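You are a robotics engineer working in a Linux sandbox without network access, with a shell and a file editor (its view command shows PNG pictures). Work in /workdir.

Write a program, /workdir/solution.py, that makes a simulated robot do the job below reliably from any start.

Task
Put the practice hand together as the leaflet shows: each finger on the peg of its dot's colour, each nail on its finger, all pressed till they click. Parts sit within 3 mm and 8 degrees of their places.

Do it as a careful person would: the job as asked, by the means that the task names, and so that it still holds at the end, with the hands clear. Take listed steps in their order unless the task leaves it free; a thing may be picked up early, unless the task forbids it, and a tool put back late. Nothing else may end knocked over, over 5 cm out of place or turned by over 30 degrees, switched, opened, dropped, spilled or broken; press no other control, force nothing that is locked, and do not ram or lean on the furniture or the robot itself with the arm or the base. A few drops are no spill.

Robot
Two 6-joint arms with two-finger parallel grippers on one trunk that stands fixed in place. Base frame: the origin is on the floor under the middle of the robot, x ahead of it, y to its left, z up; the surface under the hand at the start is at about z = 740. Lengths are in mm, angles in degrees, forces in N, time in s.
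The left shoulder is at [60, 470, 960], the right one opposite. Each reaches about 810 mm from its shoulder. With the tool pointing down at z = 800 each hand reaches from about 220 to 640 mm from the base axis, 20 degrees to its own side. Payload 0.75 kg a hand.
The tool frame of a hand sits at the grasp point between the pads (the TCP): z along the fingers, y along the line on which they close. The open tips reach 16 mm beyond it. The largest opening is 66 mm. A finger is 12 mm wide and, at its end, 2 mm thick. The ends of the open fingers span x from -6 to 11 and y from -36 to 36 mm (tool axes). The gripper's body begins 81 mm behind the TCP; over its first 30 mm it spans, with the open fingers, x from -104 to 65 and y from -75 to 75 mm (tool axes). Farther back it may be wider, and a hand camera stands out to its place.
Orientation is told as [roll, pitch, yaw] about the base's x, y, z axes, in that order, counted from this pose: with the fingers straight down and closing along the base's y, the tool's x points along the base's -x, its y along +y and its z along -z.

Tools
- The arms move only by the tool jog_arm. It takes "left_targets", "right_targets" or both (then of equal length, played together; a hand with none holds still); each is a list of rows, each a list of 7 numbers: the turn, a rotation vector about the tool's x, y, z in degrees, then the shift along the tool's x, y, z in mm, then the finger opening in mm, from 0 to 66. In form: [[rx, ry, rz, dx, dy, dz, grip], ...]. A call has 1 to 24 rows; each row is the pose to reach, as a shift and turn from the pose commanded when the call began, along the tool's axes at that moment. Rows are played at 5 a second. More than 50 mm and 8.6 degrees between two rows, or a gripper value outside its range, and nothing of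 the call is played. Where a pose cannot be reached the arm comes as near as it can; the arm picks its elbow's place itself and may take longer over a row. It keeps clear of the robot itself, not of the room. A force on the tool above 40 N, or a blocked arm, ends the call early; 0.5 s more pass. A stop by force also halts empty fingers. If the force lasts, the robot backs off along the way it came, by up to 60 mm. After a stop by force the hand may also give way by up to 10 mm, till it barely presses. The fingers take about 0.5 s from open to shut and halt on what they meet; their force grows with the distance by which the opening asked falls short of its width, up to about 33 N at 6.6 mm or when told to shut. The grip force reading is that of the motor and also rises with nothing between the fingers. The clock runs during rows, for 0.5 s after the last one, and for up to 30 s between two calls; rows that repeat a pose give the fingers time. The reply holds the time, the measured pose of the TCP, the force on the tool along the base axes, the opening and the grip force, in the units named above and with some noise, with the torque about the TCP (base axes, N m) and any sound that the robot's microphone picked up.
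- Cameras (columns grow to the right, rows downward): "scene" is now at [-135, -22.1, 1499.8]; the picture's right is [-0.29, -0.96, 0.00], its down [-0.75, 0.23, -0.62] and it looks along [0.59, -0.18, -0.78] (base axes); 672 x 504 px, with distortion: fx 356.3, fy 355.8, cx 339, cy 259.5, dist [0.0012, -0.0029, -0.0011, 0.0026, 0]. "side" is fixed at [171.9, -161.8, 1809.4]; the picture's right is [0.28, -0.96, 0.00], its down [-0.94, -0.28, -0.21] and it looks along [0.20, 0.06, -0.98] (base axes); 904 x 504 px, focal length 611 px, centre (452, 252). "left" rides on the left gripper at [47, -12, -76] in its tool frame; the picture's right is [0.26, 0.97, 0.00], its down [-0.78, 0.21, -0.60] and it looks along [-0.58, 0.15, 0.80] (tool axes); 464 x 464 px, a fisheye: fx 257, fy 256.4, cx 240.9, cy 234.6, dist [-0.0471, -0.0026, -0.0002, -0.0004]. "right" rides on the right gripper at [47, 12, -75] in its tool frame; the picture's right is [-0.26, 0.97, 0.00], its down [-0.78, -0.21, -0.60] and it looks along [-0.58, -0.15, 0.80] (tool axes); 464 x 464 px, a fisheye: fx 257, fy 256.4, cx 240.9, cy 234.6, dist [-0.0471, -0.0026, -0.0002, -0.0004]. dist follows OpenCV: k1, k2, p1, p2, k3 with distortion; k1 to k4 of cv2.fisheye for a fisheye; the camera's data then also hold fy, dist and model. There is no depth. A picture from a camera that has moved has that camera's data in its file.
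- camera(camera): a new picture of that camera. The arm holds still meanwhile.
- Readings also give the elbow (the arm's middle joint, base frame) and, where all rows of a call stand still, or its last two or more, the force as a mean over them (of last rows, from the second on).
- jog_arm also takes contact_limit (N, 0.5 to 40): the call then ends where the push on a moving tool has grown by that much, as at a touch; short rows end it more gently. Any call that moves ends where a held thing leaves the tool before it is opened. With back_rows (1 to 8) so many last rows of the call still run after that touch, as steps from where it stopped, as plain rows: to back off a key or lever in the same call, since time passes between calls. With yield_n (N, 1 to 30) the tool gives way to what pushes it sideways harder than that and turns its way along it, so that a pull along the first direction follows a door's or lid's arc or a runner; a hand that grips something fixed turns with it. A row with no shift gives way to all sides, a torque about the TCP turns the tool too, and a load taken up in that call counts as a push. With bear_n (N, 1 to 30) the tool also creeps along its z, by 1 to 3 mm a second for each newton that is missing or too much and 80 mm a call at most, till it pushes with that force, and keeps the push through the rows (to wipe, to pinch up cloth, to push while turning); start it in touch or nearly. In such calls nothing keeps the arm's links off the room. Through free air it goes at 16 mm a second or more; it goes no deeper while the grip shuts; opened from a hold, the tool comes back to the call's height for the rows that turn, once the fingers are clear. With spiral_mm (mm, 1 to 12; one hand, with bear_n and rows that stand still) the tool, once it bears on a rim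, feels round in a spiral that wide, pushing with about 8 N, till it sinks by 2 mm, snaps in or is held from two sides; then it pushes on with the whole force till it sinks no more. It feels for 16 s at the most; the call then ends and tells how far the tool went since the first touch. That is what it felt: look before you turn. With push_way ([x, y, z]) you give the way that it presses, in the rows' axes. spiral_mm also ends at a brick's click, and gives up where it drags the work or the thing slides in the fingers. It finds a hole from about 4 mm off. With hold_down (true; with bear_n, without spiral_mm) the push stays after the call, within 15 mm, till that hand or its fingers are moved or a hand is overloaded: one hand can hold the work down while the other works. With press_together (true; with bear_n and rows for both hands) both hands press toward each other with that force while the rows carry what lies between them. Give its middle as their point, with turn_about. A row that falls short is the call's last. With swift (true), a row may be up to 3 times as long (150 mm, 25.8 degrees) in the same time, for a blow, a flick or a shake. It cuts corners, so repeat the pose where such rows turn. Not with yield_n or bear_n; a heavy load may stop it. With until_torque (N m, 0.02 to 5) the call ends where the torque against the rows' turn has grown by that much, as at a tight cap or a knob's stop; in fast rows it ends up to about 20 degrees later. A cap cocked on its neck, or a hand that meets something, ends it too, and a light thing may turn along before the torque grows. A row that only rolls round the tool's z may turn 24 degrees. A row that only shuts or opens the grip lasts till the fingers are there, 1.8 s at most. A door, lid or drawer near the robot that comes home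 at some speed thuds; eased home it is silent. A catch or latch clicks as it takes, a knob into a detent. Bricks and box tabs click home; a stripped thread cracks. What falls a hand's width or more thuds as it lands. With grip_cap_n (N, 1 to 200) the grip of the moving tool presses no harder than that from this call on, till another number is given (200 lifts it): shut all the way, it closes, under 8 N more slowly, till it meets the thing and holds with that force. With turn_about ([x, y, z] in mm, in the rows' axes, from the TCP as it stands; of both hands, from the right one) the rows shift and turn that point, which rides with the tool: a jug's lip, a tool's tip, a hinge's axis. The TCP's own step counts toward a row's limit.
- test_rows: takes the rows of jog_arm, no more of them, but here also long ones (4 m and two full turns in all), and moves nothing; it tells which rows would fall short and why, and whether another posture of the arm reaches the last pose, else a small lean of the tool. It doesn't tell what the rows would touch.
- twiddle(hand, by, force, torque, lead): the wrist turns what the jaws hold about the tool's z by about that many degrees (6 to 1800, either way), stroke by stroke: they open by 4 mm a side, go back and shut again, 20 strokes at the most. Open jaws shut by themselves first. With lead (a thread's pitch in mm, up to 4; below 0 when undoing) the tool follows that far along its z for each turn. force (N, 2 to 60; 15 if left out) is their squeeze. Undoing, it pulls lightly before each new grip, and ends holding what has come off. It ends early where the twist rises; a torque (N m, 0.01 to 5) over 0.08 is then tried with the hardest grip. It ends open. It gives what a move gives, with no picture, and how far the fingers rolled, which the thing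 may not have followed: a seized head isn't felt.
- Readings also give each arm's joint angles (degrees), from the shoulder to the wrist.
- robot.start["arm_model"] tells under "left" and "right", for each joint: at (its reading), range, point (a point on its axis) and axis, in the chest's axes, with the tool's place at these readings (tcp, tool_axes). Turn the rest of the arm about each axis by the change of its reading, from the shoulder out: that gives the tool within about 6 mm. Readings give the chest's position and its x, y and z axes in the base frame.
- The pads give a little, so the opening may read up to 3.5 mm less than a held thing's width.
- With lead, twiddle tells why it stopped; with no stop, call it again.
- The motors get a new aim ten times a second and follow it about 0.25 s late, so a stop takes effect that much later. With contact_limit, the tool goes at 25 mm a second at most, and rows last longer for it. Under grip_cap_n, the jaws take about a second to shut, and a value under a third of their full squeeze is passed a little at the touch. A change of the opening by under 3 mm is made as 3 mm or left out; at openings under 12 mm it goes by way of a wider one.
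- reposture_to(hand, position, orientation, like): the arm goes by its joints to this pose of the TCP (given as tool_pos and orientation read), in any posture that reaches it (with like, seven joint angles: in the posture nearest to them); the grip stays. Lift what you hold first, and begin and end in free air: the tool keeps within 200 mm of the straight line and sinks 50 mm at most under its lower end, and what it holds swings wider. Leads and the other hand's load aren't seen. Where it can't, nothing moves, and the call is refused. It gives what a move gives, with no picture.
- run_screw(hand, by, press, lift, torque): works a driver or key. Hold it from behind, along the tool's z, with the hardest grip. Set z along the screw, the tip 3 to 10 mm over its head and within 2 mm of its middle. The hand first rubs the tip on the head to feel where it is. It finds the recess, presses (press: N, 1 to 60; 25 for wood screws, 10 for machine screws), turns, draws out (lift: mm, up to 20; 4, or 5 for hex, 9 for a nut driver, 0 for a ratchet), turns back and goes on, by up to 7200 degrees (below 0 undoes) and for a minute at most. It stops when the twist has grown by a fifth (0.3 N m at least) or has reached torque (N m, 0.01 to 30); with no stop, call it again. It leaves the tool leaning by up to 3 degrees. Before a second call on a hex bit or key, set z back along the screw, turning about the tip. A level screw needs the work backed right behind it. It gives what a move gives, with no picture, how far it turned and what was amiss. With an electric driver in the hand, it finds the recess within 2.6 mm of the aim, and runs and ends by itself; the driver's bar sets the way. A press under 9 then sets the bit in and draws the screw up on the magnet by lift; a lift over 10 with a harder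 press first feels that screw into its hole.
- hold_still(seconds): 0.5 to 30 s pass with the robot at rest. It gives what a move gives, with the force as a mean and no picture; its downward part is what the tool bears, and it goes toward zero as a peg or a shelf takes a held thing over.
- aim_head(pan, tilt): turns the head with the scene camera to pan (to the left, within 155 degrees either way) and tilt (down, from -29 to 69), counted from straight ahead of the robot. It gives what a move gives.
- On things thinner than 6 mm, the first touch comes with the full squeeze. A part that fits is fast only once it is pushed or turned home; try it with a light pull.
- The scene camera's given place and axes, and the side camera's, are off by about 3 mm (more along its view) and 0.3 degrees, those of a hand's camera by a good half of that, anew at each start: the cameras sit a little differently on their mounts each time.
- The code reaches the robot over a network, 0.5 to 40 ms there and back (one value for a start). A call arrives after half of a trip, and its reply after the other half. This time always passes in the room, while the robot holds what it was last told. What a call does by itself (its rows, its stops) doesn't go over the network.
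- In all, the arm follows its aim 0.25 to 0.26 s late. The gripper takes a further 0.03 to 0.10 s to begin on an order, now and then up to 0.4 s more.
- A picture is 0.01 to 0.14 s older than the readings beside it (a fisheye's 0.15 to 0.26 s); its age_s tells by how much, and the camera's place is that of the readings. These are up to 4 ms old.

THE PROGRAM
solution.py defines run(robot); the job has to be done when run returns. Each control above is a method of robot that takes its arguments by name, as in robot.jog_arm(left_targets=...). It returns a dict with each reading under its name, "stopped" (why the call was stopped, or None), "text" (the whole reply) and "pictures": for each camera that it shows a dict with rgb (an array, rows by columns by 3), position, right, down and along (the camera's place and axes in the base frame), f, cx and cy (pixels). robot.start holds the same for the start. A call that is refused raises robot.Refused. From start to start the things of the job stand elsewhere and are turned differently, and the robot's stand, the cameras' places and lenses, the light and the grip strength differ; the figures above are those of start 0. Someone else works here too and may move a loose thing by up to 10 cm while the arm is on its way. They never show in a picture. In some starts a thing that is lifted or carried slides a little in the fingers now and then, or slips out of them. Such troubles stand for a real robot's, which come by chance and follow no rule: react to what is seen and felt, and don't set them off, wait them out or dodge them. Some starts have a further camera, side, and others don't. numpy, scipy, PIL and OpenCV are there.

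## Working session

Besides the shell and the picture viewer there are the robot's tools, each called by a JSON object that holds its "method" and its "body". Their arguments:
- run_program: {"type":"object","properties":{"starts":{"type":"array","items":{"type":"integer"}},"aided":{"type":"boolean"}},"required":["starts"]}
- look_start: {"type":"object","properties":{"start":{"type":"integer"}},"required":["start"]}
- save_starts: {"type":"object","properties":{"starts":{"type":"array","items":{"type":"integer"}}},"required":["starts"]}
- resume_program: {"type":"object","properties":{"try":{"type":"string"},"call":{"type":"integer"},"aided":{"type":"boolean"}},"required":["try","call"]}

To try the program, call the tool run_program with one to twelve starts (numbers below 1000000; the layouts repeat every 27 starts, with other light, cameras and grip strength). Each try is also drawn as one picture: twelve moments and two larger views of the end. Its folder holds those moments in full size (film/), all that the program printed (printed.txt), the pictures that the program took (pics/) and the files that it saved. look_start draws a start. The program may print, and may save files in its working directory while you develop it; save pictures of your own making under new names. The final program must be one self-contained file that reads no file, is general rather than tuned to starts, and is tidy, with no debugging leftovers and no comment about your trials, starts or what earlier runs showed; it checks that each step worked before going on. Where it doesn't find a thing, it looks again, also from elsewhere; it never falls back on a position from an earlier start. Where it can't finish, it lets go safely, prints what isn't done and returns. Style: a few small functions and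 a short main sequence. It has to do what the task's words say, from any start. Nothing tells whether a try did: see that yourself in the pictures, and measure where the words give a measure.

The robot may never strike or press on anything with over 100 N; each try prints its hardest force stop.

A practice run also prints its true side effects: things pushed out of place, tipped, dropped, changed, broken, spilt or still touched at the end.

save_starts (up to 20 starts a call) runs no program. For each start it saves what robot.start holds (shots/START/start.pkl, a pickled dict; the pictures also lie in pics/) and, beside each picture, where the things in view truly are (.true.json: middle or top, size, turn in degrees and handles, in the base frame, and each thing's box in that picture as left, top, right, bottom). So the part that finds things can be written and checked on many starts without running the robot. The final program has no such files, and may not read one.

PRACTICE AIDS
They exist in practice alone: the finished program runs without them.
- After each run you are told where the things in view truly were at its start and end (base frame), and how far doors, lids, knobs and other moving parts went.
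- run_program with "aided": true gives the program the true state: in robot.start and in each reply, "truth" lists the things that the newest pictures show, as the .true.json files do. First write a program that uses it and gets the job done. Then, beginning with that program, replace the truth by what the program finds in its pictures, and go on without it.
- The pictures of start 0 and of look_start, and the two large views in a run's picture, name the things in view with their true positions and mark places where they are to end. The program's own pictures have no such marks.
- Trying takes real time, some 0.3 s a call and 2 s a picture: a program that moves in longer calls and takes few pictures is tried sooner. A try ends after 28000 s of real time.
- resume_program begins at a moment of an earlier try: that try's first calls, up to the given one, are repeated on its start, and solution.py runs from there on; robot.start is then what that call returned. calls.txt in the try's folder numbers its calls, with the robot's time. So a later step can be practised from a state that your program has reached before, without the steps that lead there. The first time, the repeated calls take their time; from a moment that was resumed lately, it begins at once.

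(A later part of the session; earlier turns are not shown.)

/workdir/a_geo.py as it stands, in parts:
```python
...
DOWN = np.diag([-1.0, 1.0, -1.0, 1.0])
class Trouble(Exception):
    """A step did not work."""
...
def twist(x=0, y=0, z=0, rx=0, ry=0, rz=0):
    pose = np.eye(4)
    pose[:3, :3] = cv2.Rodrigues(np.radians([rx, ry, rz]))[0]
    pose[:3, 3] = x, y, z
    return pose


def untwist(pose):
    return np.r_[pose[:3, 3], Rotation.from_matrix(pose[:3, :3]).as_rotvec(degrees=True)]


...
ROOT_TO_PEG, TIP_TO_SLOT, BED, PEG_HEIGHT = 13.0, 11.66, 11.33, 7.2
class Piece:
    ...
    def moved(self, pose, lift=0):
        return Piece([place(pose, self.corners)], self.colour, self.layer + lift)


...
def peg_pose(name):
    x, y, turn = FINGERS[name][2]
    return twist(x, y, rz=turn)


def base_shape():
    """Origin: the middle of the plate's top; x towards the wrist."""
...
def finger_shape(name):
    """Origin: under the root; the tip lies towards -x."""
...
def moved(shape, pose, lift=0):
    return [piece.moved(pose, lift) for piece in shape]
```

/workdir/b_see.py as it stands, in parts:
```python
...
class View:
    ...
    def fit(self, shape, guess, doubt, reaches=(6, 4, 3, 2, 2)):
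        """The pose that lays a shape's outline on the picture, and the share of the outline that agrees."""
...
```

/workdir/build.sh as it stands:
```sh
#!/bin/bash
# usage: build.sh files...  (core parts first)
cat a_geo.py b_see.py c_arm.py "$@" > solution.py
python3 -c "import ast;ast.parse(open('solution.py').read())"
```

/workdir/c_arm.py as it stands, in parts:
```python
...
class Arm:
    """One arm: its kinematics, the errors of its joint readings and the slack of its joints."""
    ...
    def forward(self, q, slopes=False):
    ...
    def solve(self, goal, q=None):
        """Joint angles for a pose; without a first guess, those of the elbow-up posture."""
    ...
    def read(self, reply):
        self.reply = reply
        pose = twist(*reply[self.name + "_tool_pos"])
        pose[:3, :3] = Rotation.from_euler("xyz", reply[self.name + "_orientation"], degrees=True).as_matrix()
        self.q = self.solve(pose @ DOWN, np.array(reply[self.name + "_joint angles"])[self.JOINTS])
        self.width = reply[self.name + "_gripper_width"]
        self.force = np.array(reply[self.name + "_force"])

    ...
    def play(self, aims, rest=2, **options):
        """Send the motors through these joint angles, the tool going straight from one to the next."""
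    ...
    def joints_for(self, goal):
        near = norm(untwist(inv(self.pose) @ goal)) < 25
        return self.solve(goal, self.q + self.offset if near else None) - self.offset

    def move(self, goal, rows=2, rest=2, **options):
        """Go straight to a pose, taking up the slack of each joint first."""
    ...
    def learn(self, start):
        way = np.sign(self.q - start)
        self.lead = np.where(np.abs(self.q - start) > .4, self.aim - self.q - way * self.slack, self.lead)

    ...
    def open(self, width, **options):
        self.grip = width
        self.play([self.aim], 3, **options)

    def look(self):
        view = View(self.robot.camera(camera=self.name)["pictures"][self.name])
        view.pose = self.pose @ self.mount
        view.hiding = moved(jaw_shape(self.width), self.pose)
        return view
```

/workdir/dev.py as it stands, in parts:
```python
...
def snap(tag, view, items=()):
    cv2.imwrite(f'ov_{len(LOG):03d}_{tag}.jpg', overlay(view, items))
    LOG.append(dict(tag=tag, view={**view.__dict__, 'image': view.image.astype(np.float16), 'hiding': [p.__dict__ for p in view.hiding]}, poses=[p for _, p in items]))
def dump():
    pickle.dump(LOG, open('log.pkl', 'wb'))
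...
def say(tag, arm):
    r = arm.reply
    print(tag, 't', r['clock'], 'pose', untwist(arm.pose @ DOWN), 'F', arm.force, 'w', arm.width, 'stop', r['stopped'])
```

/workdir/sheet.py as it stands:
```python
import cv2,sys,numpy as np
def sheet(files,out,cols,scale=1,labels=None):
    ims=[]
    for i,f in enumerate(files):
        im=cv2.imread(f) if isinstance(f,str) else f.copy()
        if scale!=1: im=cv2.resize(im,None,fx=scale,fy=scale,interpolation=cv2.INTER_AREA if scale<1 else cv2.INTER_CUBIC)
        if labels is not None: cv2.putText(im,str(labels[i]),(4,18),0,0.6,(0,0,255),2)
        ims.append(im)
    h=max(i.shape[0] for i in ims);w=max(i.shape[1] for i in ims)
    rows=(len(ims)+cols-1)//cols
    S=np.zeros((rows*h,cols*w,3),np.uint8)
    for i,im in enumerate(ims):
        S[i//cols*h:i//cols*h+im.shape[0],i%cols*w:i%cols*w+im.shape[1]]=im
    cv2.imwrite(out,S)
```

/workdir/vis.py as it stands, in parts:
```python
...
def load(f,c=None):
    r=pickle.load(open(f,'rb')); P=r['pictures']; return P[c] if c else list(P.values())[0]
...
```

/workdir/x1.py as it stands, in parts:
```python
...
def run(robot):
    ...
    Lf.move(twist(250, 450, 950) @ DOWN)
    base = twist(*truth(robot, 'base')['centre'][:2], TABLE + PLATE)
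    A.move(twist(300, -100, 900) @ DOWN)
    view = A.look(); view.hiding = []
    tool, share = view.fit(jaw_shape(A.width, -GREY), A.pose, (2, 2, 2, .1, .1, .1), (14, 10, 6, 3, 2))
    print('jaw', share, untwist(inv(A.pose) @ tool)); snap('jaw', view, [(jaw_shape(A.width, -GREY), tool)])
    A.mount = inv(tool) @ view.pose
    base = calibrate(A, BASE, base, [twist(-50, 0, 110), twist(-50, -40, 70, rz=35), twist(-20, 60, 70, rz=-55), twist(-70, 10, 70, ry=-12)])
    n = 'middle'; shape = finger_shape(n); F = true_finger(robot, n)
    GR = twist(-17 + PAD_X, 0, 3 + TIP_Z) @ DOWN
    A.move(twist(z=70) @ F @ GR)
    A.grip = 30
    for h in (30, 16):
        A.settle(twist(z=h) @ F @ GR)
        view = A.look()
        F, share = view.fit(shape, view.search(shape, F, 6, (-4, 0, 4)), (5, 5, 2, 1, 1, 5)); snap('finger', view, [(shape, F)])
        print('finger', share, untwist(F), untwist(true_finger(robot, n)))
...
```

{"method": "run_program", "body": {"starts": [0], "aided": true}}

```text
start 0: the program ran to its end; ended at 49 s after 38 calls; force stops 1, the hardest at 45 N; side effects: none; picture: runs/010_start0/film.png
truly, at the start (base frame, mm): practice thumb middle [382.0, 206.0, 748.0], turned -125.0 degrees; red false nail middle [409.0, -522.0, 768.0], turned -54.0 degrees; practice index finger middle [270.0, 56.0, 748.0], turned -163.0 degrees; pink false nail middle [454.0, -412.0, 768.0], turned -92.0 degrees; practice middle finger middle [381.0, 16.0, 748.0], turned -10.0 degrees; white false nail middle [423.0, -486.0, 768.0], turned -108.0 degrees; practice ring finger middle [505.0, 28.0, 748.0], turned 61.0 degrees; purple false nail middle [393.0, -559.0, 768.0], turned -124.0 degrees; practice little finger middle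 [536.0, 139.0, 748.0], turned 41.0 degrees; teal false nail middle [439.0, -448.0, 768.0], turned -140.0 degrees; practice hand base middle [470.0, -200.0, 766.0], turned -90.0 degrees; practice hand leaflet middle [727.0, -102.0, 873.0], turned -89.0 degrees
truly, at the end (base frame, mm): practice thumb middle [382.0, 206.0, 748.0], turned -125.0 degrees; red false nail middle [409.0, -522.0, 768.0], turned -54.0 degrees; practice index finger middle [270.0, 56.0, 748.0], turned -163.0 degrees; pink false nail middle [454.0, -412.0, 768.0], turned -92.0 degrees; practice middle finger middle [357.0, -2.0, 748.0], turned -21.0 degrees; white false nail middle [423.0, -486.0, 768.0], turned -108.0 degrees; practice ring finger middle [505.0, 28.0, 748.0], turned 61.0 degrees; purple false nail middle [393.0, -559.0, 768.0], turned -124.0 degrees; practice little finger middle [536.0, 139.0, 748.0], turned 41.0 degrees; teal false nail middle [439.0, -448.0, 768.0], turned -140.0 degrees; practice hand base middle [470.0, -200.0, 766.0], turned -90.0 degrees; nail holder middle [429.0, -488.0, 755.0], turned -112.0 degrees; practice hand leaflet middle [727.0, -102.0, 873.0], turned -89.0 degrees
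30.51] base [ 468.03 -192.83  754.18    0.2     0.18    0.95] hold [-16.6   20.43  72.82  -0.18  11.21   1.59]
hover 0.0 1.0 miss [159.18 121.68  42.3  -12.95  -3.61 -28.52] rel [-164.28  138.32  -57.62    7.22   -3.23   30.48] base [ 467.78 -192.7   754.21    0.23    0.18    0.97] hold [-16.6   20.43  72.82  -0.18  11.21   1.59]
bear t 46.9 pose [269.18 -85.69 760.56   9.87 -14.53  28.24] F [ 9.9  7.1 12.8] w 0.0 stop None
clock: 46.9
left_tool_pos: [249.1, 450.5, 950.4]
left_orientation: [-0.8, -0.6, 0.2]
left_force: [0.1, -0.5, 1.0]
left_mean force: [0.63, -0.22, -0.29]
left_ft_torque: [0.0, -0.01, 0.0]
left_gripper_width: 66.0
left_gripper_force: 0.2
left_joint angles: [5.1, -29.3, 0.0, 138.9, 0.8, 69.8, 5.0]
left_elbow: [-34.9, 478.1, 1251.0]
right_tool_pos: [270.9, -83.2, 761.1]
right_orientation: [5.2, -17.7, 32.2]
right_force: [9.9, 7.1, 12.8]
right_mean force: [7.4, 4.78, 14.79]
right_ft_torque: [0.02, -0.05, -0.03]
right_gripper_width: 0.0
right_gripper_force: 0.1
right_joint angles: [63.5, 29.6, 0.0, 113.6, -13.9, 19.4, 42.8]
right_elbow: [149.0, -290.9, 1190.8]
right joints allow a turn about the tool's z of: [0.0, 0.0]
chest position: [0.1, 0.0, 960.0]
chest axes: [[1.0, 0.0, -0.0001], [0.0, 1.0, -0.0002], [0.0001, 0.0002, 1.0]]
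head pan, tilt: [-17.1, 51.7]
stops so far: 1, the hardest at 45 N
rel [-164.26  138.36  -57.56    7.25   -3.33   30.49]
bear t 49.3 pose [269.1  -85.21 760.46   9.82 -14.66  28.33] F [ 2.6 -4.6 29.1] w 0.4 stop None
clock: 49.3
left_tool_pos: [249.1, 450.5, 950.5]
left_orientation: [-0.8, -0.6, 0.2]
left_force: [0.7, 0.4, -0.3]
left_mean force: [0.62, 0.12, -0.26]
left_ft_torque: [0.02, 0.04, 0.0]
left_gripper_width: 66.0
left_gripper_force: 0.0
left_joint angles: [5.1, -29.3, 0.0, 138.9, 0.8, 69.8, 5.0]
left_elbow: [-34.9, 478.1, 1251.0]
right_tool_pos: [270.8, -82.7, 761.0]
right_orientation: [5.1, -17.8, 32.3]
right_force: [2.6, -4.6, 29.1]
right_mean force: [0.52, -6.13, 31.31]
right_ft_torque: [-0.15, 0.07, 0.06]
right_gripper_width: 0.4
right_gripper_force: 1.4
right_joint angles: [63.6, 29.7, 0.0, 113.6, -14.3, 19.3, 43.2]
right_elbow: [149.0, -290.9, 1190.8]
right joints allow a turn about the tool's z of: [0.0, 0.0]
chest position: [-0.2, -0.1, 960.0]
chest axes: [[1.0, 0.0, 0.0002], [0.0, 1.0, 0.0], [-0.0002, 0.0, 1.0]]
head pan, tilt: [-17.1, 51.7]
stops so far: 1, the hardest at 45 N
rel [-164.25  138.83  -57.64    7.19   -3.46   30.56]
pressed 0.0 1.0 rel [-164.22  138.7   -57.88    7.18   -3.46   30.51]
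```

```bash
cd /workdir; head -50 runs/010_start0/printed.txt | cut -c1-260; cat > ov.py <<'E'
import sys,glob
from sheet import sheet
f=sorted(glob.glob(sys.argv[1]+'/ov_*.jpg'))
if len(sys.argv)>2: f=[x for x in f if eval(sys.argv[2],dict(i=int(x.split('ov_')[1][:3]),t=x.split('ov_')[1][4:-4]))]
cols=int(sys.argv[3]) if len(sys.argv)>3 else 4
sheet(f,'view/a.png',cols,min(1,1800/cols/928),[x.split('ov_')[1][:-4] for x in f])
E
python3 ov.py runs/010_start0 'i<12'
```

```text
jaw 0.8235294117647058 [-1.11 -0.82 -0.3  -0.01  0.01  0.07]
cal 0.9859484777517564 [ 472.13 -192.8   754.25   -0.12   -1.36    4.75]
cal 0.995850622406639 [ 468.26 -192.54  753.78   -0.32   -1.26    4.91]
cal 0.9713701431492843 [ 475.71 -194.9   754.03    0.12   -1.38    4.67]
cal 0.9293598233995585 [ 470.92 -189.42  755.86   -0.49   -1.17    5.11]
[  -0.     -0.04   -0.1     1.1     1.12    3.48  465.48 -195.15    0.78] 
 [[-0.04 -0.39 -0.19  0.01  0.02 -0.02]
 [-0.02  0.53 -0.37 -0.11  0.08  0.02]
 [ 0.03 -0.68  0.26  0.21 -0.01 -0.05]
 [ 0.04  0.48  0.28  0.09  0.01  0.05]]
finger 0.9936305732484076 [383.04  61.53 745.39  -0.28   0.65  76.92] [391.64  58.69 740.     0.     0.    76.  ]
finger 1.0 [382.83  61.64 745.61  -0.25   0.16  76.91] [391.64  58.69 740.     0.     0.    76.  ]
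settle [116.75  39.31   3.12  -0.07   0.12   0.63] [  -0.01   71.62 -145.84   -0.01   73.51   -1.53]
settle [288.97  96.56  11.12   0.22  -0.56   1.06] [   0.02  129.29 -262.9     0.23  133.49   -2.92]
settle [289.07  96.53  11.12   0.22  -0.56   1.06] [   0.05  186.97 -379.98    0.47  193.49   -4.31]
settle [289.07  96.53  11.02   0.22  -0.56   1.06] [   0.09  244.66 -497.06    0.71  253.47   -5.7 ]
down [  8.9  -20.94 -54.01   0.59  -1.7   -1.42]
down t 34.2 pose [398.07  35.23 819.06   0.39  -1.68  78.32] F [-2.8 -3.9  1.3] w 30.0 stop None
shut t 35.8 pose [398.07  35.34 820.16   0.47  -1.76  78.32] F [-3.2 -5.1  1.8] w 0.0 stop None
[  8.8  -20.92 -55.11   0.59  -1.8   -1.41]
up [ 3.73  1.28 30.44 -0.34  1.02  0.02]
held 0.5070422535211268 [-4.12 -0.8   1.94 -0.52  9.4  -0.24]
hover 0.0 1.0 miss [157.39 123.84  46.44 -13.22  -3.47 -28.62] rel [-164.53  138.83  -57.07    7.37   -3.19   30.57] base [ 468.09 -193.08  754.3     0.1     0.12    0.88] hold [-16.6   20.43  72.82  -0.18  11.21   1.59]
hover 0.0 1.0 miss [159.02 121.9   41.95 -13.08  -3.57 -28.56] rel [-164.58  138.51  -57.23    7.29   -3.22   30.53] base [ 468.21 -192.78  754.15    0.16    0.16    0.92] hold [-16.6   20.43  72.82  -0.18  11.21   1.59]
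hover 0.0 0.9777777777777777 miss [159.26 121.55  42.02 -12.99  -3.6  -28.53] rel [-164.51  138.39  -57.41    7.25   -3.23   30.51] base [ 468.03 -192.83  754.18    0.2     0.18    0.95] hold [-16.6   20.43  72.82  -0.18  11.21   1.59]
hover 0.0 1.0 miss [159.18 121.68  42.3  -12.95  -3.61 -28.52] rel [-164.28  138.32  -57.62    7.22   -3.23   30.48] base [ 467.78 -192.7   754.21    0.23    0.18    0.97] hold [-16.6   20.43  72.82  -0.18  11.21   1.59]
bear t 46.9 pose [269.18 -85.69 760.56   9.87 -14.53  28.24] F [ 9.9  7.1 12.8] w 0.0 stop None
clock: 46.9
left_tool_pos: [249.1, 450.5, 950.4]
left_orientation: [-0.8, -0.6, 0.2]
left_force: [0.1, -0.5, 1.0]
left_mean force: [0.63, -0.22, -0.29]
left_ft_torque: [0.0, -0.01, 0.0]
left_gripper_width: 66.0
left_gripper_force: 0.2
left_joint angles: [5.1, -29.3, 0.0, 138.9, 0.8, 69.8, 5.0]
left_elbow: [-34.9, 478.1, 1251.0]
right_tool_pos: [270.9, -83.2, 761.1]
right_orientation: [5.2, -17.7, 32.2]
right_force: [9.9, 7.1, 12.8]
right_mean force: [7.4, 4.78, 14.79]
right_ft_torque: [0.02, -0.05, -0.03]
right_gripper_width: 0.0
right_gripper_force: 0.1
right_joint angles: [63.5, 29.6, 0.0, 113.6, -13.9, 19.4, 42.8]
right_elbow: [149.0, -290.9, 1190.8]
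right joints allow a turn about the tool's z of: [0.0, 0.0]
chest position: [0.1, 0.0, 960.0]
chest axes: [[1.0, 0.0, -0.0001], [0.0, 1.0, -0.0002], [0.0001, 0.0002, 1.0]]
head pan, tilt: [-17.1, 51.7]
```

View /workdir/view/a.png

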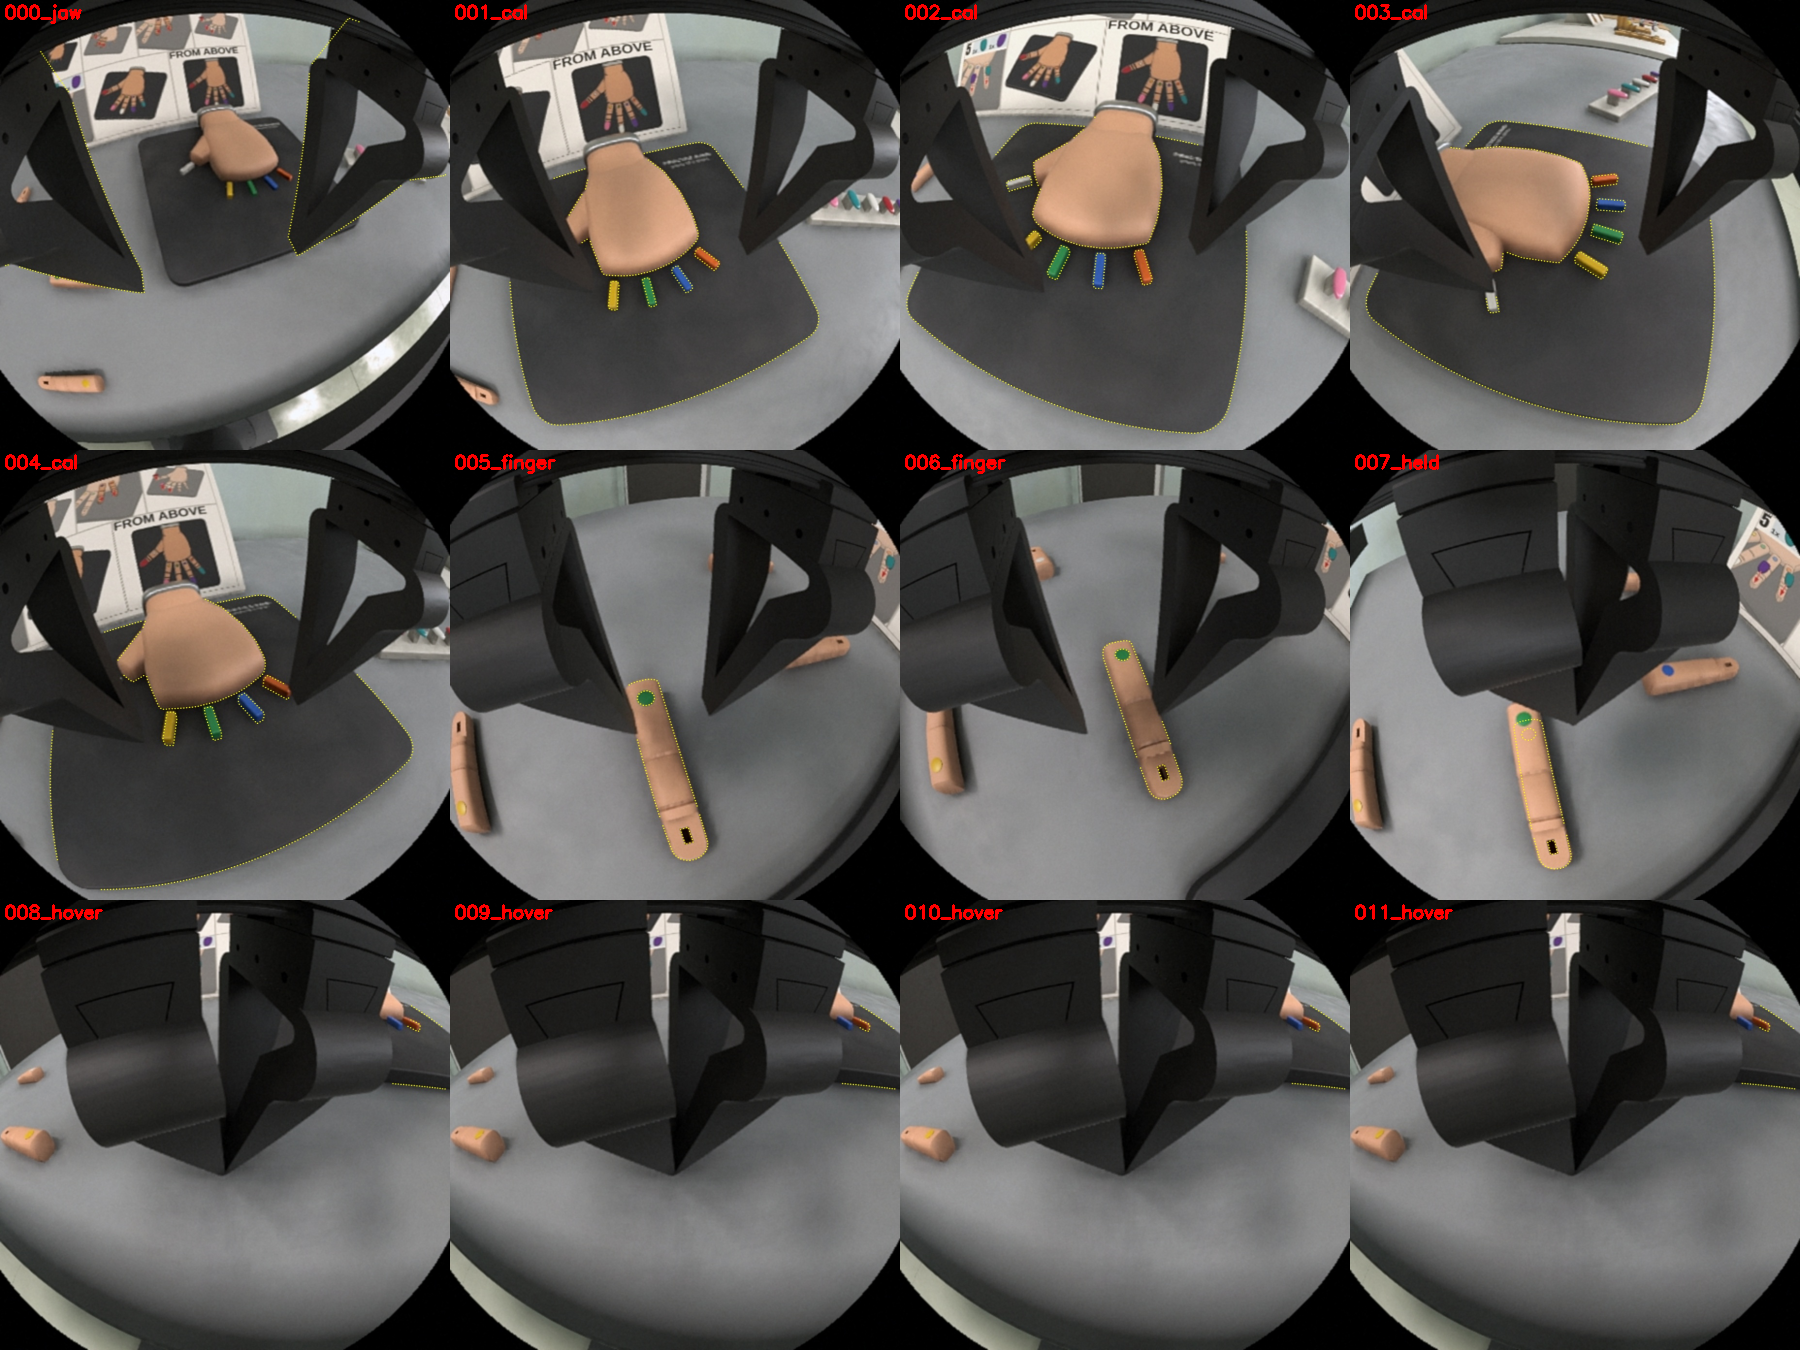

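```bash
cd /workdir; python3 - <<'E'
s=open('c_arm.py').read()
s=s.replace('''        return self.solve(goal, self.q + self.offset if near else None) - self.offset
''','''        q = self.solve(goal, self.q + self.offset if near else None)
        if norm(untwist(inv(goal) @ self.forward(q))) > .1 or q[2] < 10:
            raise Trouble("a pose is out of reach")
        return q - self.offset
''')
s=s.replace('''        self.lead = np.where(np.abs(self.q - start) > .4, self.aim - self.q - way * self.slack, self.lead)''','''        lead = np.clip(self.aim - self.q - way * self.slack, -3, 3)
        self.lead = np.where(np.abs(self.q - start) > .4, lead, self.lead)''')
open('c_arm.py','w').write(s)
E
sed -i "s/n = 'middle'/n = 'index'/" x1.py; ./build.sh dev.py x1.py
```

```text
(no output)
```

{"method": "run_program", "body": {"starts": [0], "aided": true}}

```text
start 0: the program ran to its end; ended at 60 s after 37 calls; force stops 0; side effects: trainer index is still touched; picture: runs/011_start0/film.png
truly, at the start (base frame, mm): practice thumb middle [382.0, 206.0, 748.0], turned -125.0 degrees; red false nail middle [409.0, -522.0, 768.0], turned -54.0 degrees; practice index finger middle [270.0, 56.0, 748.0], turned -163.0 degrees; pink false nail middle [454.0, -412.0, 768.0], turned -92.0 degrees; practice middle finger middle [381.0, 16.0, 748.0], turned -10.0 degrees; white false nail middle [423.0, -486.0, 768.0], turned -108.0 degrees; practice ring finger middle [505.0, 28.0, 748.0], turned 61.0 degrees; purple false nail middle [393.0, -559.0, 768.0], turned -124.0 degrees; practice little finger middle [536.0, 139.0, 748.0], turned 41.0 degrees; teal false nail middle [439.0, -448.0, 768.0], turned -140.0 degrees; practice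 hand base middle [470.0, -200.0, 766.0], turned -90.0 degrees; practice hand leaflet middle [727.0, -102.0, 873.0], turned -89.0 degrees
truly, at the end (base frame, mm): practice thumb middle [382.0, 206.0, 748.0], turned -125.0 degrees; red false nail middle [409.0, -522.0, 768.0], turned -54.0 degrees; practice index finger middle [420.0, -163.0, 763.0], turned -90.0 degrees; pink false nail middle [454.0, -412.0, 768.0], turned -92.0 degrees; practice middle finger middle [381.0, 16.0, 748.0], turned -10.0 degrees; white false nail middle [423.0, -486.0, 768.0], turned -108.0 degrees; practice ring finger middle [505.0, 28.0, 748.0], turned 61.0 degrees; purple false nail middle [393.0, -559.0, 768.0], turned -124.0 degrees; practice little finger middle [536.0, 139.0, 748.0], turned 41.0 degrees; teal false nail middle [439.0, -448.0, 768.0], turned -140.0 degrees; practice hand base middle [471.0, -200.0, 766.0], turned -90.0 degrees; practice hand leaflet middle [727.0, -102.0, 873.0], turned -89.0 degrees; nail holder middle [429.0, -488.0, 755.0], turned -112.0 degrees
 [-0.36 -0.25  9.71 -0.12  1.02 -0.22] base [ 466.04 -195.22  754.13    0.15    0.02    0.78] hold [-15.01   0.3   22.32   0.4    2.15  -0.21]
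hover 0.8552631578947368 0.9855769230769231 miss [-0.26  0.14  0.38  0.08  0.22 -0.17] rel [-0.15  0.15  9.64 -0.14  0.48  0.15] base [ 466.3  -195.27  754.09    0.19    0.05    0.78] hold [-14.94   0.31  22.46   0.43   2.46  -0.2 ]
bear t 58.0 pose [ 433.75 -165.02  780.67    0.31   -2.15  -19.27] F [-2.7 -2.8 10.1] w 17.1 stop None
clock: 58.0
left_tool_pos: [248.8, 450.4, 950.8]
left_orientation: [-0.7, -0.9, -0.1]
left_force: [-0.9, -0.4, 0.3]
left_mean force: [0.57, 0.03, -0.04]
left_ft_torque: [0.02, -0.02, -0.01]
left_gripper_width: 66.0
left_gripper_force: 0.0
left_joint angles: [5.2, -29.5, 0.0, 139.0, 0.7, 69.7, 4.8]
left_elbow: [-36.1, 478.9, 1250.0]
right_tool_pos: [438.3, -165.3, 780.1]
right_orientation: [0.8, -3.4, -15.2]
right_force: [-2.7, -2.8, 10.1]
right_mean force: [-3.38, -3.11, 12.47]
right_ft_torque: [-0.06, -0.08, -0.02]
right_gripper_width: 17.1
right_gripper_force: 33.3
right_joint angles: [39.8, 38.8, 0.0, 87.4, -2.9, 51.2, 56.7]
right_elbow: [240.0, -319.9, 1156.1]
right joints allow a turn about the tool's z of: [110.0, -230.0]
chest position: [-0.2, -0.1, 960.0]
chest axes: [[1.0, 0.0, 0.0002], [0.0, 1.0, 0.0], [-0.0002, 0.0, 1.0]]
head pan, tilt: [-17.1, 51.7]
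rel [0.66 0.96 4.57 0.07 0.28 0.15]
bear t 60.3 pose [ 434.27 -164.83  779.86    0.49   -2.28  -19.27] F [-13.8 -11.3  29.1] w 17.2 stop None
clock: 60.3
left_tool_pos: [248.8, 450.4, 950.8]
left_orientation: [-0.7, -0.9, -0.1]
left_force: [-0.1, 0.0, -0.4]
left_mean force: [0.43, -0.17, 0.02]
left_ft_torque: [0.01, -0.02, 0.01]
left_gripper_width: 66.0
left_gripper_force: 0.0
left_joint angles: [5.2, -29.5, 0.0, 139.0, 0.7, 69.7, 4.8]
left_elbow: [-36.1, 478.9, 1250.0]
right_tool_pos: [438.8, -165.1, 779.3]
right_orientation: [1.0, -3.5, -15.2]
right_force: [-13.8, -11.3, 29.1]
right_mean force: [-11.62, -9.76, 27.25]
right_ft_torque: [-0.1, 0.14, 0.01]
right_gripper_width: 17.2
right_gripper_force: 33.3
right_joint angles: [39.8, 38.9, 0.0, 87.4, -2.9, 51.0, 56.6]
right_elbow: [240.0, -319.9, 1156.1]
right joints allow a turn about the tool's z of: [110.0, -230.0]
chest position: [-0.9, 0.0, 960.0]
chest axes: [[1.0, 0.0, 0.0007], [0.0, 1.0, 0.0001], [-0.0007, -0.0001, 1.0]]
head pan, tilt: [-17.1, 51.7]
rel [1.12 1.39 3.79 0.27 0.19 0.15]
pressed 0.8881578947368421 0.9891891891891892 rel [ 0.55  0.95  4.16 -0.22  0.54 -0.13]
```

```bash
cd /workdir; d=$(ls -d runs/* | tail -1); grep -v '^left_\|^chest\|^head\|elbow' $d/printed.txt | cut -c1-260;  python3 ov.py $d 'i>4'
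```

```text
jaw 0.8339100346020761 [-1.11 -0.82 -0.3  -0.01  0.01  0.07]
cal 0.9765258215962441 [ 472.41 -193.1   754.33   -0.21   -1.4     4.75]
cal 0.9895615866388309 [ 467.98 -192.45  753.48   -0.36   -1.25    4.97]
cal 0.9791666666666666 [ 475.77 -194.81  754.16    0.1    -1.42    4.63]
cal 0.9334811529933481 [ 470.93 -189.44  755.85   -0.49   -1.17    5.09]
[   0.     -0.08   -0.04    1.18    1.07    3.37  465.21 -195.      0.85] 
 [[ 0.04 -0.46 -0.14  0.01  0.01 -0.01]
 [-0.14  0.58 -0.62 -0.1   0.06  0.05]
 [-0.02 -0.58  0.33  0.26  0.   -0.07]
 [ 0.11  0.47  0.25  0.13  0.03  0.02]]
finger 0.9523809523809523 [261.32  25.18 746.35   0.56   0.71 -92.44] [268.01  18.05 740.    -0.    -0.   -93.  ]
finger 0.9473684210526315 [261.16  25.58 746.31   0.45   0.6  -92.3 ] [268.01  18.05 740.    -0.    -0.   -93.  ]
settle [ 1.43 -0.95 -1.11 -0.19  0.18 -0.04] [-0.03 -0.58  0.45  0.4  -0.23 -0.33]
settle [-0.92  0.03  0.82  0.2  -0.03 -0.04] [ 0.07 -0.55  0.21  0.21 -0.12 -0.11]
settle [ 0.57  0.08 -0.63 -0.2   0.08 -0.04] [-0.   -0.5   0.25  0.39 -0.06 -0.22]
settle [-1.46  1.46  0.82  0.1  -0.03  0.06] [ 0.22 -0.44 -0.06  0.3   0.12 -0.02]
down [ 1.82  0.68 -2.5  -0.31  0.18  0.09]
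down t 36.9 pose [262.5   40.81 768.3    0.84   0.49 -92.4 ] F [-1.3 -4.4  1.8] w 30.0 stop None
shut t 38.5 pose [262.6   41.51 767.99   0.91   0.58 -92.4 ] F [-1.4 -5.5  1.7] w 17.2 stop None
[ 2.52  0.75 -2.19 -0.3   0.28  0.09]
up [-3.24 -1.15  6.19  0.37 -0.81 -0.44]
held 0.9668874172185431 [-0.85  1.23 -0.57 -0.31  0.47  0.5 ]
hover 0.847682119205298 0.985981308411215 miss [ 1.79  3.74 -1.53  0.03 -0.25 -0.11] rel [-2.31  3.6  16.81  0.1   0.61 -0.09] base [ 465.76 -194.94  753.98    0.14    0.02    0.87] hold [-15.35   0.42  21.96   0.37   1.1   -0.41]
hover 0.8543046357615894 0.9903846153846154 miss [ 0.03 -0.23 -1.05 -0.22  0.2  -0.19] rel [-0.38  0.12 10.91  0.31  0.04  0.07] base [ 465.88 -195.29  754.24    0.12    0.05    0.86] hold [-15.35   0.34  21.97   0.3    0.96  -0.27]
hover 0.8289473684210527 0.9857142857142858 miss [-0.06 -0.02  0.29 -0.01 -0.18  0.24] rel [-0.36 -0.25  9.71 -0.12  1.02 -0.22] base [ 466.04 -195.22  754.13    0.15    0.02    0.78] hold [-15.01   0.3   22.32   0.4    2.15  -0.21]
hover 0.8552631578947368 0.9855769230769231 miss [-0.26  0.14  0.38  0.08  0.22 -0.17] rel [-0.15  0.15  9.64 -0.14  0.48  0.15] base [ 466.3  -195.27  754.09    0.19    0.05    0.78] hold [-14.94   0.31  22.46   0.43   2.46  -0.2 ]
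bear t 58.0 pose [ 433.75 -165.02  780.67    0.31   -2.15  -19.27] F [-2.7 -2.8 10.1] w 17.1 stop None
clock: 58.0
right_tool_pos: [438.3, -165.3, 780.1]
right_orientation: [0.8, -3.4, -15.2]
right_force: [-2.7, -2.8, 10.1]
right_mean force: [-3.38, -3.11, 12.47]
right_ft_torque: [-0.06, -0.08, -0.02]
right_gripper_width: 17.1
right_gripper_force: 33.3
right_joint angles: [39.8, 38.8, 0.0, 87.4, -2.9, 51.2, 56.7]
right joints allow a turn about the tool's z of: [110.0, -230.0]
rel [0.66 0.96 4.57 0.07 0.28 0.15]
bear t 60.3 pose [ 434.27 -164.83  779.86    0.49   -2.28  -19.27] F [-13.8 -11.3  29.1] w 17.2 stop None
clock: 60.3
right_tool_pos: [438.8, -165.1, 779.3]
right_orientation: [1.0, -3.5, -15.2]
right_force: [-13.8, -11.3, 29.1]
right_mean force: [-11.62, -9.76, 27.25]
right_ft_torque: [-0.1, 0.14, 0.01]
right_gripper_width: 17.2
right_gripper_force: 33.3
right_joint angles: [39.8, 38.9, 0.0, 87.4, -2.9, 51.0, 56.6]
right joints allow a turn about the tool's z of: [110.0, -230.0]
rel [1.12 1.39 3.79 0.27 0.19 0.15]
pressed 0.8881578947368421 0.9891891891891892 rel [ 0.55  0.95  4.16 -0.22  0.54 -0.13]
```

View /workdir/view/a.png

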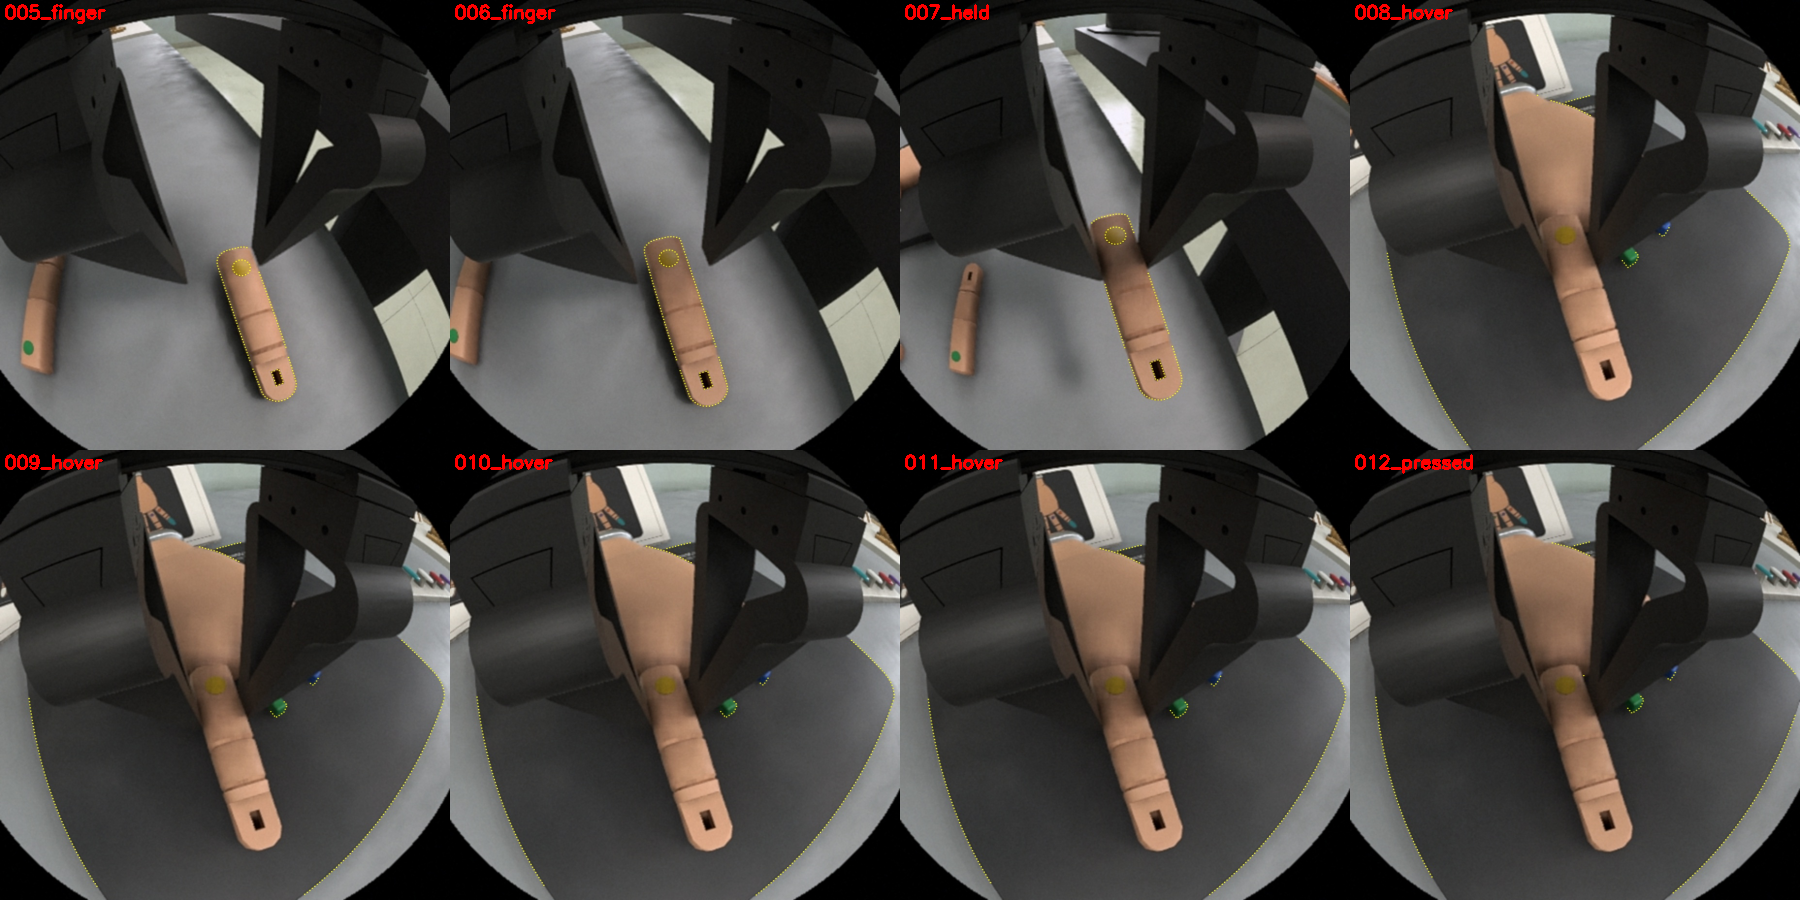

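```bash
cd /workdir; tail -8 runs/011_start0/calls.txt | cut -c1-220; cat >> dev.py <<'E'
def revive(robot, path):
    S = pickle.load(open(path, 'rb'))
    A = Arm.__new__(Arm); A.__dict__.update(S['A']); A.robot = robot
    A.play([A.aim], 1)
    return A, S
def brief(arm):
    t = arm.reply['text'].split('\n')
    print('   ', [l for l in t if not l.startswith(('left_', 'right_', 'chest', 'head', 'clock', 'right joints', 'left joints', 'stops so'))], [l for l in t if l.startswith(arm.name + '_mean')])
E
cat > x2.py <<'E'
BASE = base_shape()
def run(robot):
  try:
    A, S = revive(robot, '/workdir/runs/011_start0/state.pkl'); base, hold = S['base'], S['hold']
    n = 'index'; shape = finger_shape(n); seat = peg_pose(n) @ twist(ROOT_TO_PEG)
    def see(tag):
        nonlocal base, hold
        view = A.look(); F, share = view.fit(shape, A.pose @ hold, (3, .7, 1.5, 1.5, 3, 1)); hold = inv(A.pose) @ F
        view.hiding += moved(shape, F, 2)
        base, sh2 = view.fit(BASE, base, (2, 2, 1, .2, .2, .4)); snap(tag, view, [(BASE, base)])
        print(tag, round(share, 2), round(sh2, 2), 'rel', untwist(inv(base @ seat) @ F), 'hold', untwist(hold @ DOWN), 'base', untwist(base)); brief(A); say('   ', A)
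        print([(t['name'], t['centre'], t['yaw'], t['tilt']) for t in robot.camera(camera='right')['truth'] if 'index' in t['name'] or 'base' in t['name']])
    see('start')
    A.play([A.aim], 8, bear_n=28, spiral_mm=3); see('spiral')
    A.play([A.aim], 8, bear_n=30); see('bear')
    for k in range(5):
        A.aim = A.solve(twist(z=-5) @ A.forward(A.aim), A.aim) if 0 else A.aim
        A.read(robot.jog_arm(right_targets=[[0, 0, 0, 0, 0, 2.5, 0], [0, 0, 0, 0, 0, 5, 0], [0, 0, 0, 0, 0, 5, 0], [0, 0, 0, 0, 0, 5, 0]])); see('push')
        if A.reply['stopped']: break
  finally:
    dump()
E
./build.sh dev.py x2.py
```

```text
30 51.0 s camera
31 53.2 s jog_arm
32 53.2 s camera
33 55.5 s jog_arm
34 55.5 s camera
35 58.0 s jog_arm
36 60.3 s jog_arm
37 60.3 s camera
```

{"method": "resume_program", "body": {"try": "runs/011_start0", "call": 34, "aided": true}}

```text
start 0: the program ran to its end; ended at 78 s after 12 calls; force stops 1, the hardest at 40 N; side effects: trainer index is still touched; picture: runs/012_start0/film.png
truly, at the start (base frame, mm): practice thumb middle [382.0, 206.0, 748.0], turned -125.0 degrees; red false nail middle [409.0, -522.0, 768.0], turned -54.0 degrees; practice index finger middle [270.0, 56.0, 748.0], turned -163.0 degrees; pink false nail middle [454.0, -412.0, 768.0], turned -92.0 degrees; practice middle finger middle [381.0, 16.0, 748.0], turned -10.0 degrees; white false nail middle [423.0, -486.0, 768.0], turned -108.0 degrees; practice ring finger middle [505.0, 28.0, 748.0], turned 61.0 degrees; purple false nail middle [393.0, -559.0, 768.0], turned -124.0 degrees; practice little finger middle [536.0, 139.0, 748.0], turned 41.0 degrees; teal false nail middle [439.0, -448.0, 768.0], turned -140.0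 degrees; practice hand base middle [470.0, -200.0, 766.0], turned -90.0 degrees; practice hand leaflet middle [727.0, -102.0, 873.0], turned -89.0 degrees
truly, at the end (base frame, mm): practice thumb middle [382.0, 206.0, 748.0], turned -125.0 degrees; red false nail middle [409.0, -522.0, 768.0], turned -54.0 degrees; practice index finger middle [420.0, -163.0, 763.0], turned -91.0 degrees; pink false nail middle [454.0, -412.0, 768.0], turned -92.0 degrees; practice middle finger middle [381.0, 16.0, 748.0], turned -10.0 degrees; white false nail middle [423.0, -486.0, 768.0], turned -108.0 degrees; practice ring finger middle [505.0, 28.0, 748.0], turned 61.0 degrees; purple false nail middle [393.0, -559.0, 768.0], turned -124.0 degrees; practice little finger middle [536.0, 139.0, 748.0], turned 41.0 degrees; teal false nail middle [439.0, -448.0, 768.0], turned -140.0 degrees; practice hand base middle [471.0, -200.0, 766.0], turned -90.0 degrees; practice hand leaflet middle [727.0, -102.0, 873.0], turned -89.0 degrees; nail holder middle [429.0, -488.0, 755.0], turned -112.0 degrees
start 0.89 0.99 rel [-0.29  0.16  9.3  -0.24  0.66  0.1 ] hold [-14.92   0.28  22.55   0.53   2.65  -0.16] base [ 466.2  -195.44  754.13    0.19    0.06    0.79]
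    [] ['right_mean force: [1.49, 1.06, 1.46]']
    t 56.5 pose [ 432.62 -165.6   785.59    0.13   -1.93  -19.26] F [0.8 1.  2.4] w 17.2 stop None
[('practice index finger', [419.0, -164.0, 768.0], -90.0, 1), ('practice hand base', [471.0, -200.0, 766.0], -90.0, 0)]
spiral 0.88 0.99 rel [-0.12  0.11  4.56  0.69  0.4  -0.18] hold [-14.78   0.17  22.34   0.61   3.11   0.2 ] base [ 466.05 -195.21  754.13    0.19    0.01    0.14]
    ['the right tool went since the first touch: [-0.2, -0.2, -0.2]'] ['right_mean force: [1.12, 0.43, 9.14]']
    t 74.2 pose [ 432.71 -165.3   780.4     1.     -2.86  -19.86] F [ 0.6 -0.2  8.6] w 17.1 stop None
[('practice index finger', [420.0, -164.0, 763.0], -91.0, 1), ('practice hand base', [471.0, -200.0, 766.0], -90.0, 0)]
bear 0.86 0.99 rel [ 0.04  0.72  4.01  0.52  0.74 -0.59] hold [-14.65  -0.03  22.41   1.01   3.62   0.24] base [ 466.65 -195.07  753.68    0.21    0.1     0.73]
    [] ['right_mean force: [-8.47, -8.29, 28.59]']
    t 76.6 pose [ 433.52 -164.8   779.49    1.2    -2.98  -19.65] F [-11.8 -10.7  33.5] w 17.2 stop None
[('practice index finger', [420.0, -163.0, 763.0], -91.0, 1), ('practice hand base', [471.0, -200.0, 766.0], -90.0, 0)]
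push 0.86 0.99 rel [ 0.09  0.59  3.25 -0.03  1.22 -0.65] hold [-14.51  -0.1   22.39   1.53   4.14   0.22] base [ 466.5  -195.48  754.05    0.16    0.16    0.8 ]
    ['heard: snap', 'stopped in row 4 (right hand): the force on the tool passed its limit at 40 N (the readings are from after the stop); the commanded pose is now the measured one'] ['right_mean force: [-12.68, -11.56, 35.58]']
    t 78.0 pose [ 433.52 -165.31  779.09    1.1    -2.97  -19.65] F [-2.9 -2.1  4.3] w 17.2 stop stopped in row 4 (right hand): the force on the tool passed its limit at 40 N (the readings are from after the stop); the commanded pose is now the measured one
[('practice index finger', [420.0, -163.0, 763.0], -91.0, 0), ('practice hand base', [471.0, -200.0, 766.0], -90.0, 0)]
```

```bash
cd /workdir; cat > x2.py <<'E'
BASE = base_shape()
def run(robot):
  try:
    A, S = revive(robot, '/workdir/runs/011_start0/state.pkl'); base, hold = S['base'], S['hold']
    n = 'index'; shape = finger_shape(n); seat = peg_pose(n) @ twist(ROOT_TO_PEG)
    def tau():
        J = A.forward(A.q, True)[1]
        t = -(J[:3].T @ np.array(A.reply['right_mean force']) / np.radians(1) / 1000 + J[3:].T @ np.array(A.reply['right_ft_torque']))
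        print('dq', A.aim - A.q, 'tau', t, 'F', A.reply['right_mean force'], 'rel', untwist(inv(base @ seat) @ A.pose @ hold), [l for l in A.reply['text'].split('\n') if 'heard' in l or 'stopped' in l])
        return A.aim - A.q, t
    A.play([A.aim], 3); D = [tau()]
    A.move(twist(z=-6) @ A.pose, rest=3); D.append(tau())
    J = A.forward(A.q, True)[1]; lever = -J[2] / np.radians(1) / 1000; print('lever', lever)
    a0 = A.aim
    for F in range(4, 44, 4):
        A.play([a0 + np.degrees(lever * F / np.array([200, 200, 200, 50, 50, 50]))], 3); D.append(tau())
        if A.reply['stopped']: break
    X = np.array([d[0] for d in D]); Y = np.array([d[1] for d in D])
    for j in range(6): print(j, np.polyfit(np.radians(X[:-1, j]), Y[:-1, j], 1))
  finally:
    dump()
E
./build.sh dev.py x2.py
```

```text
(no output)
```

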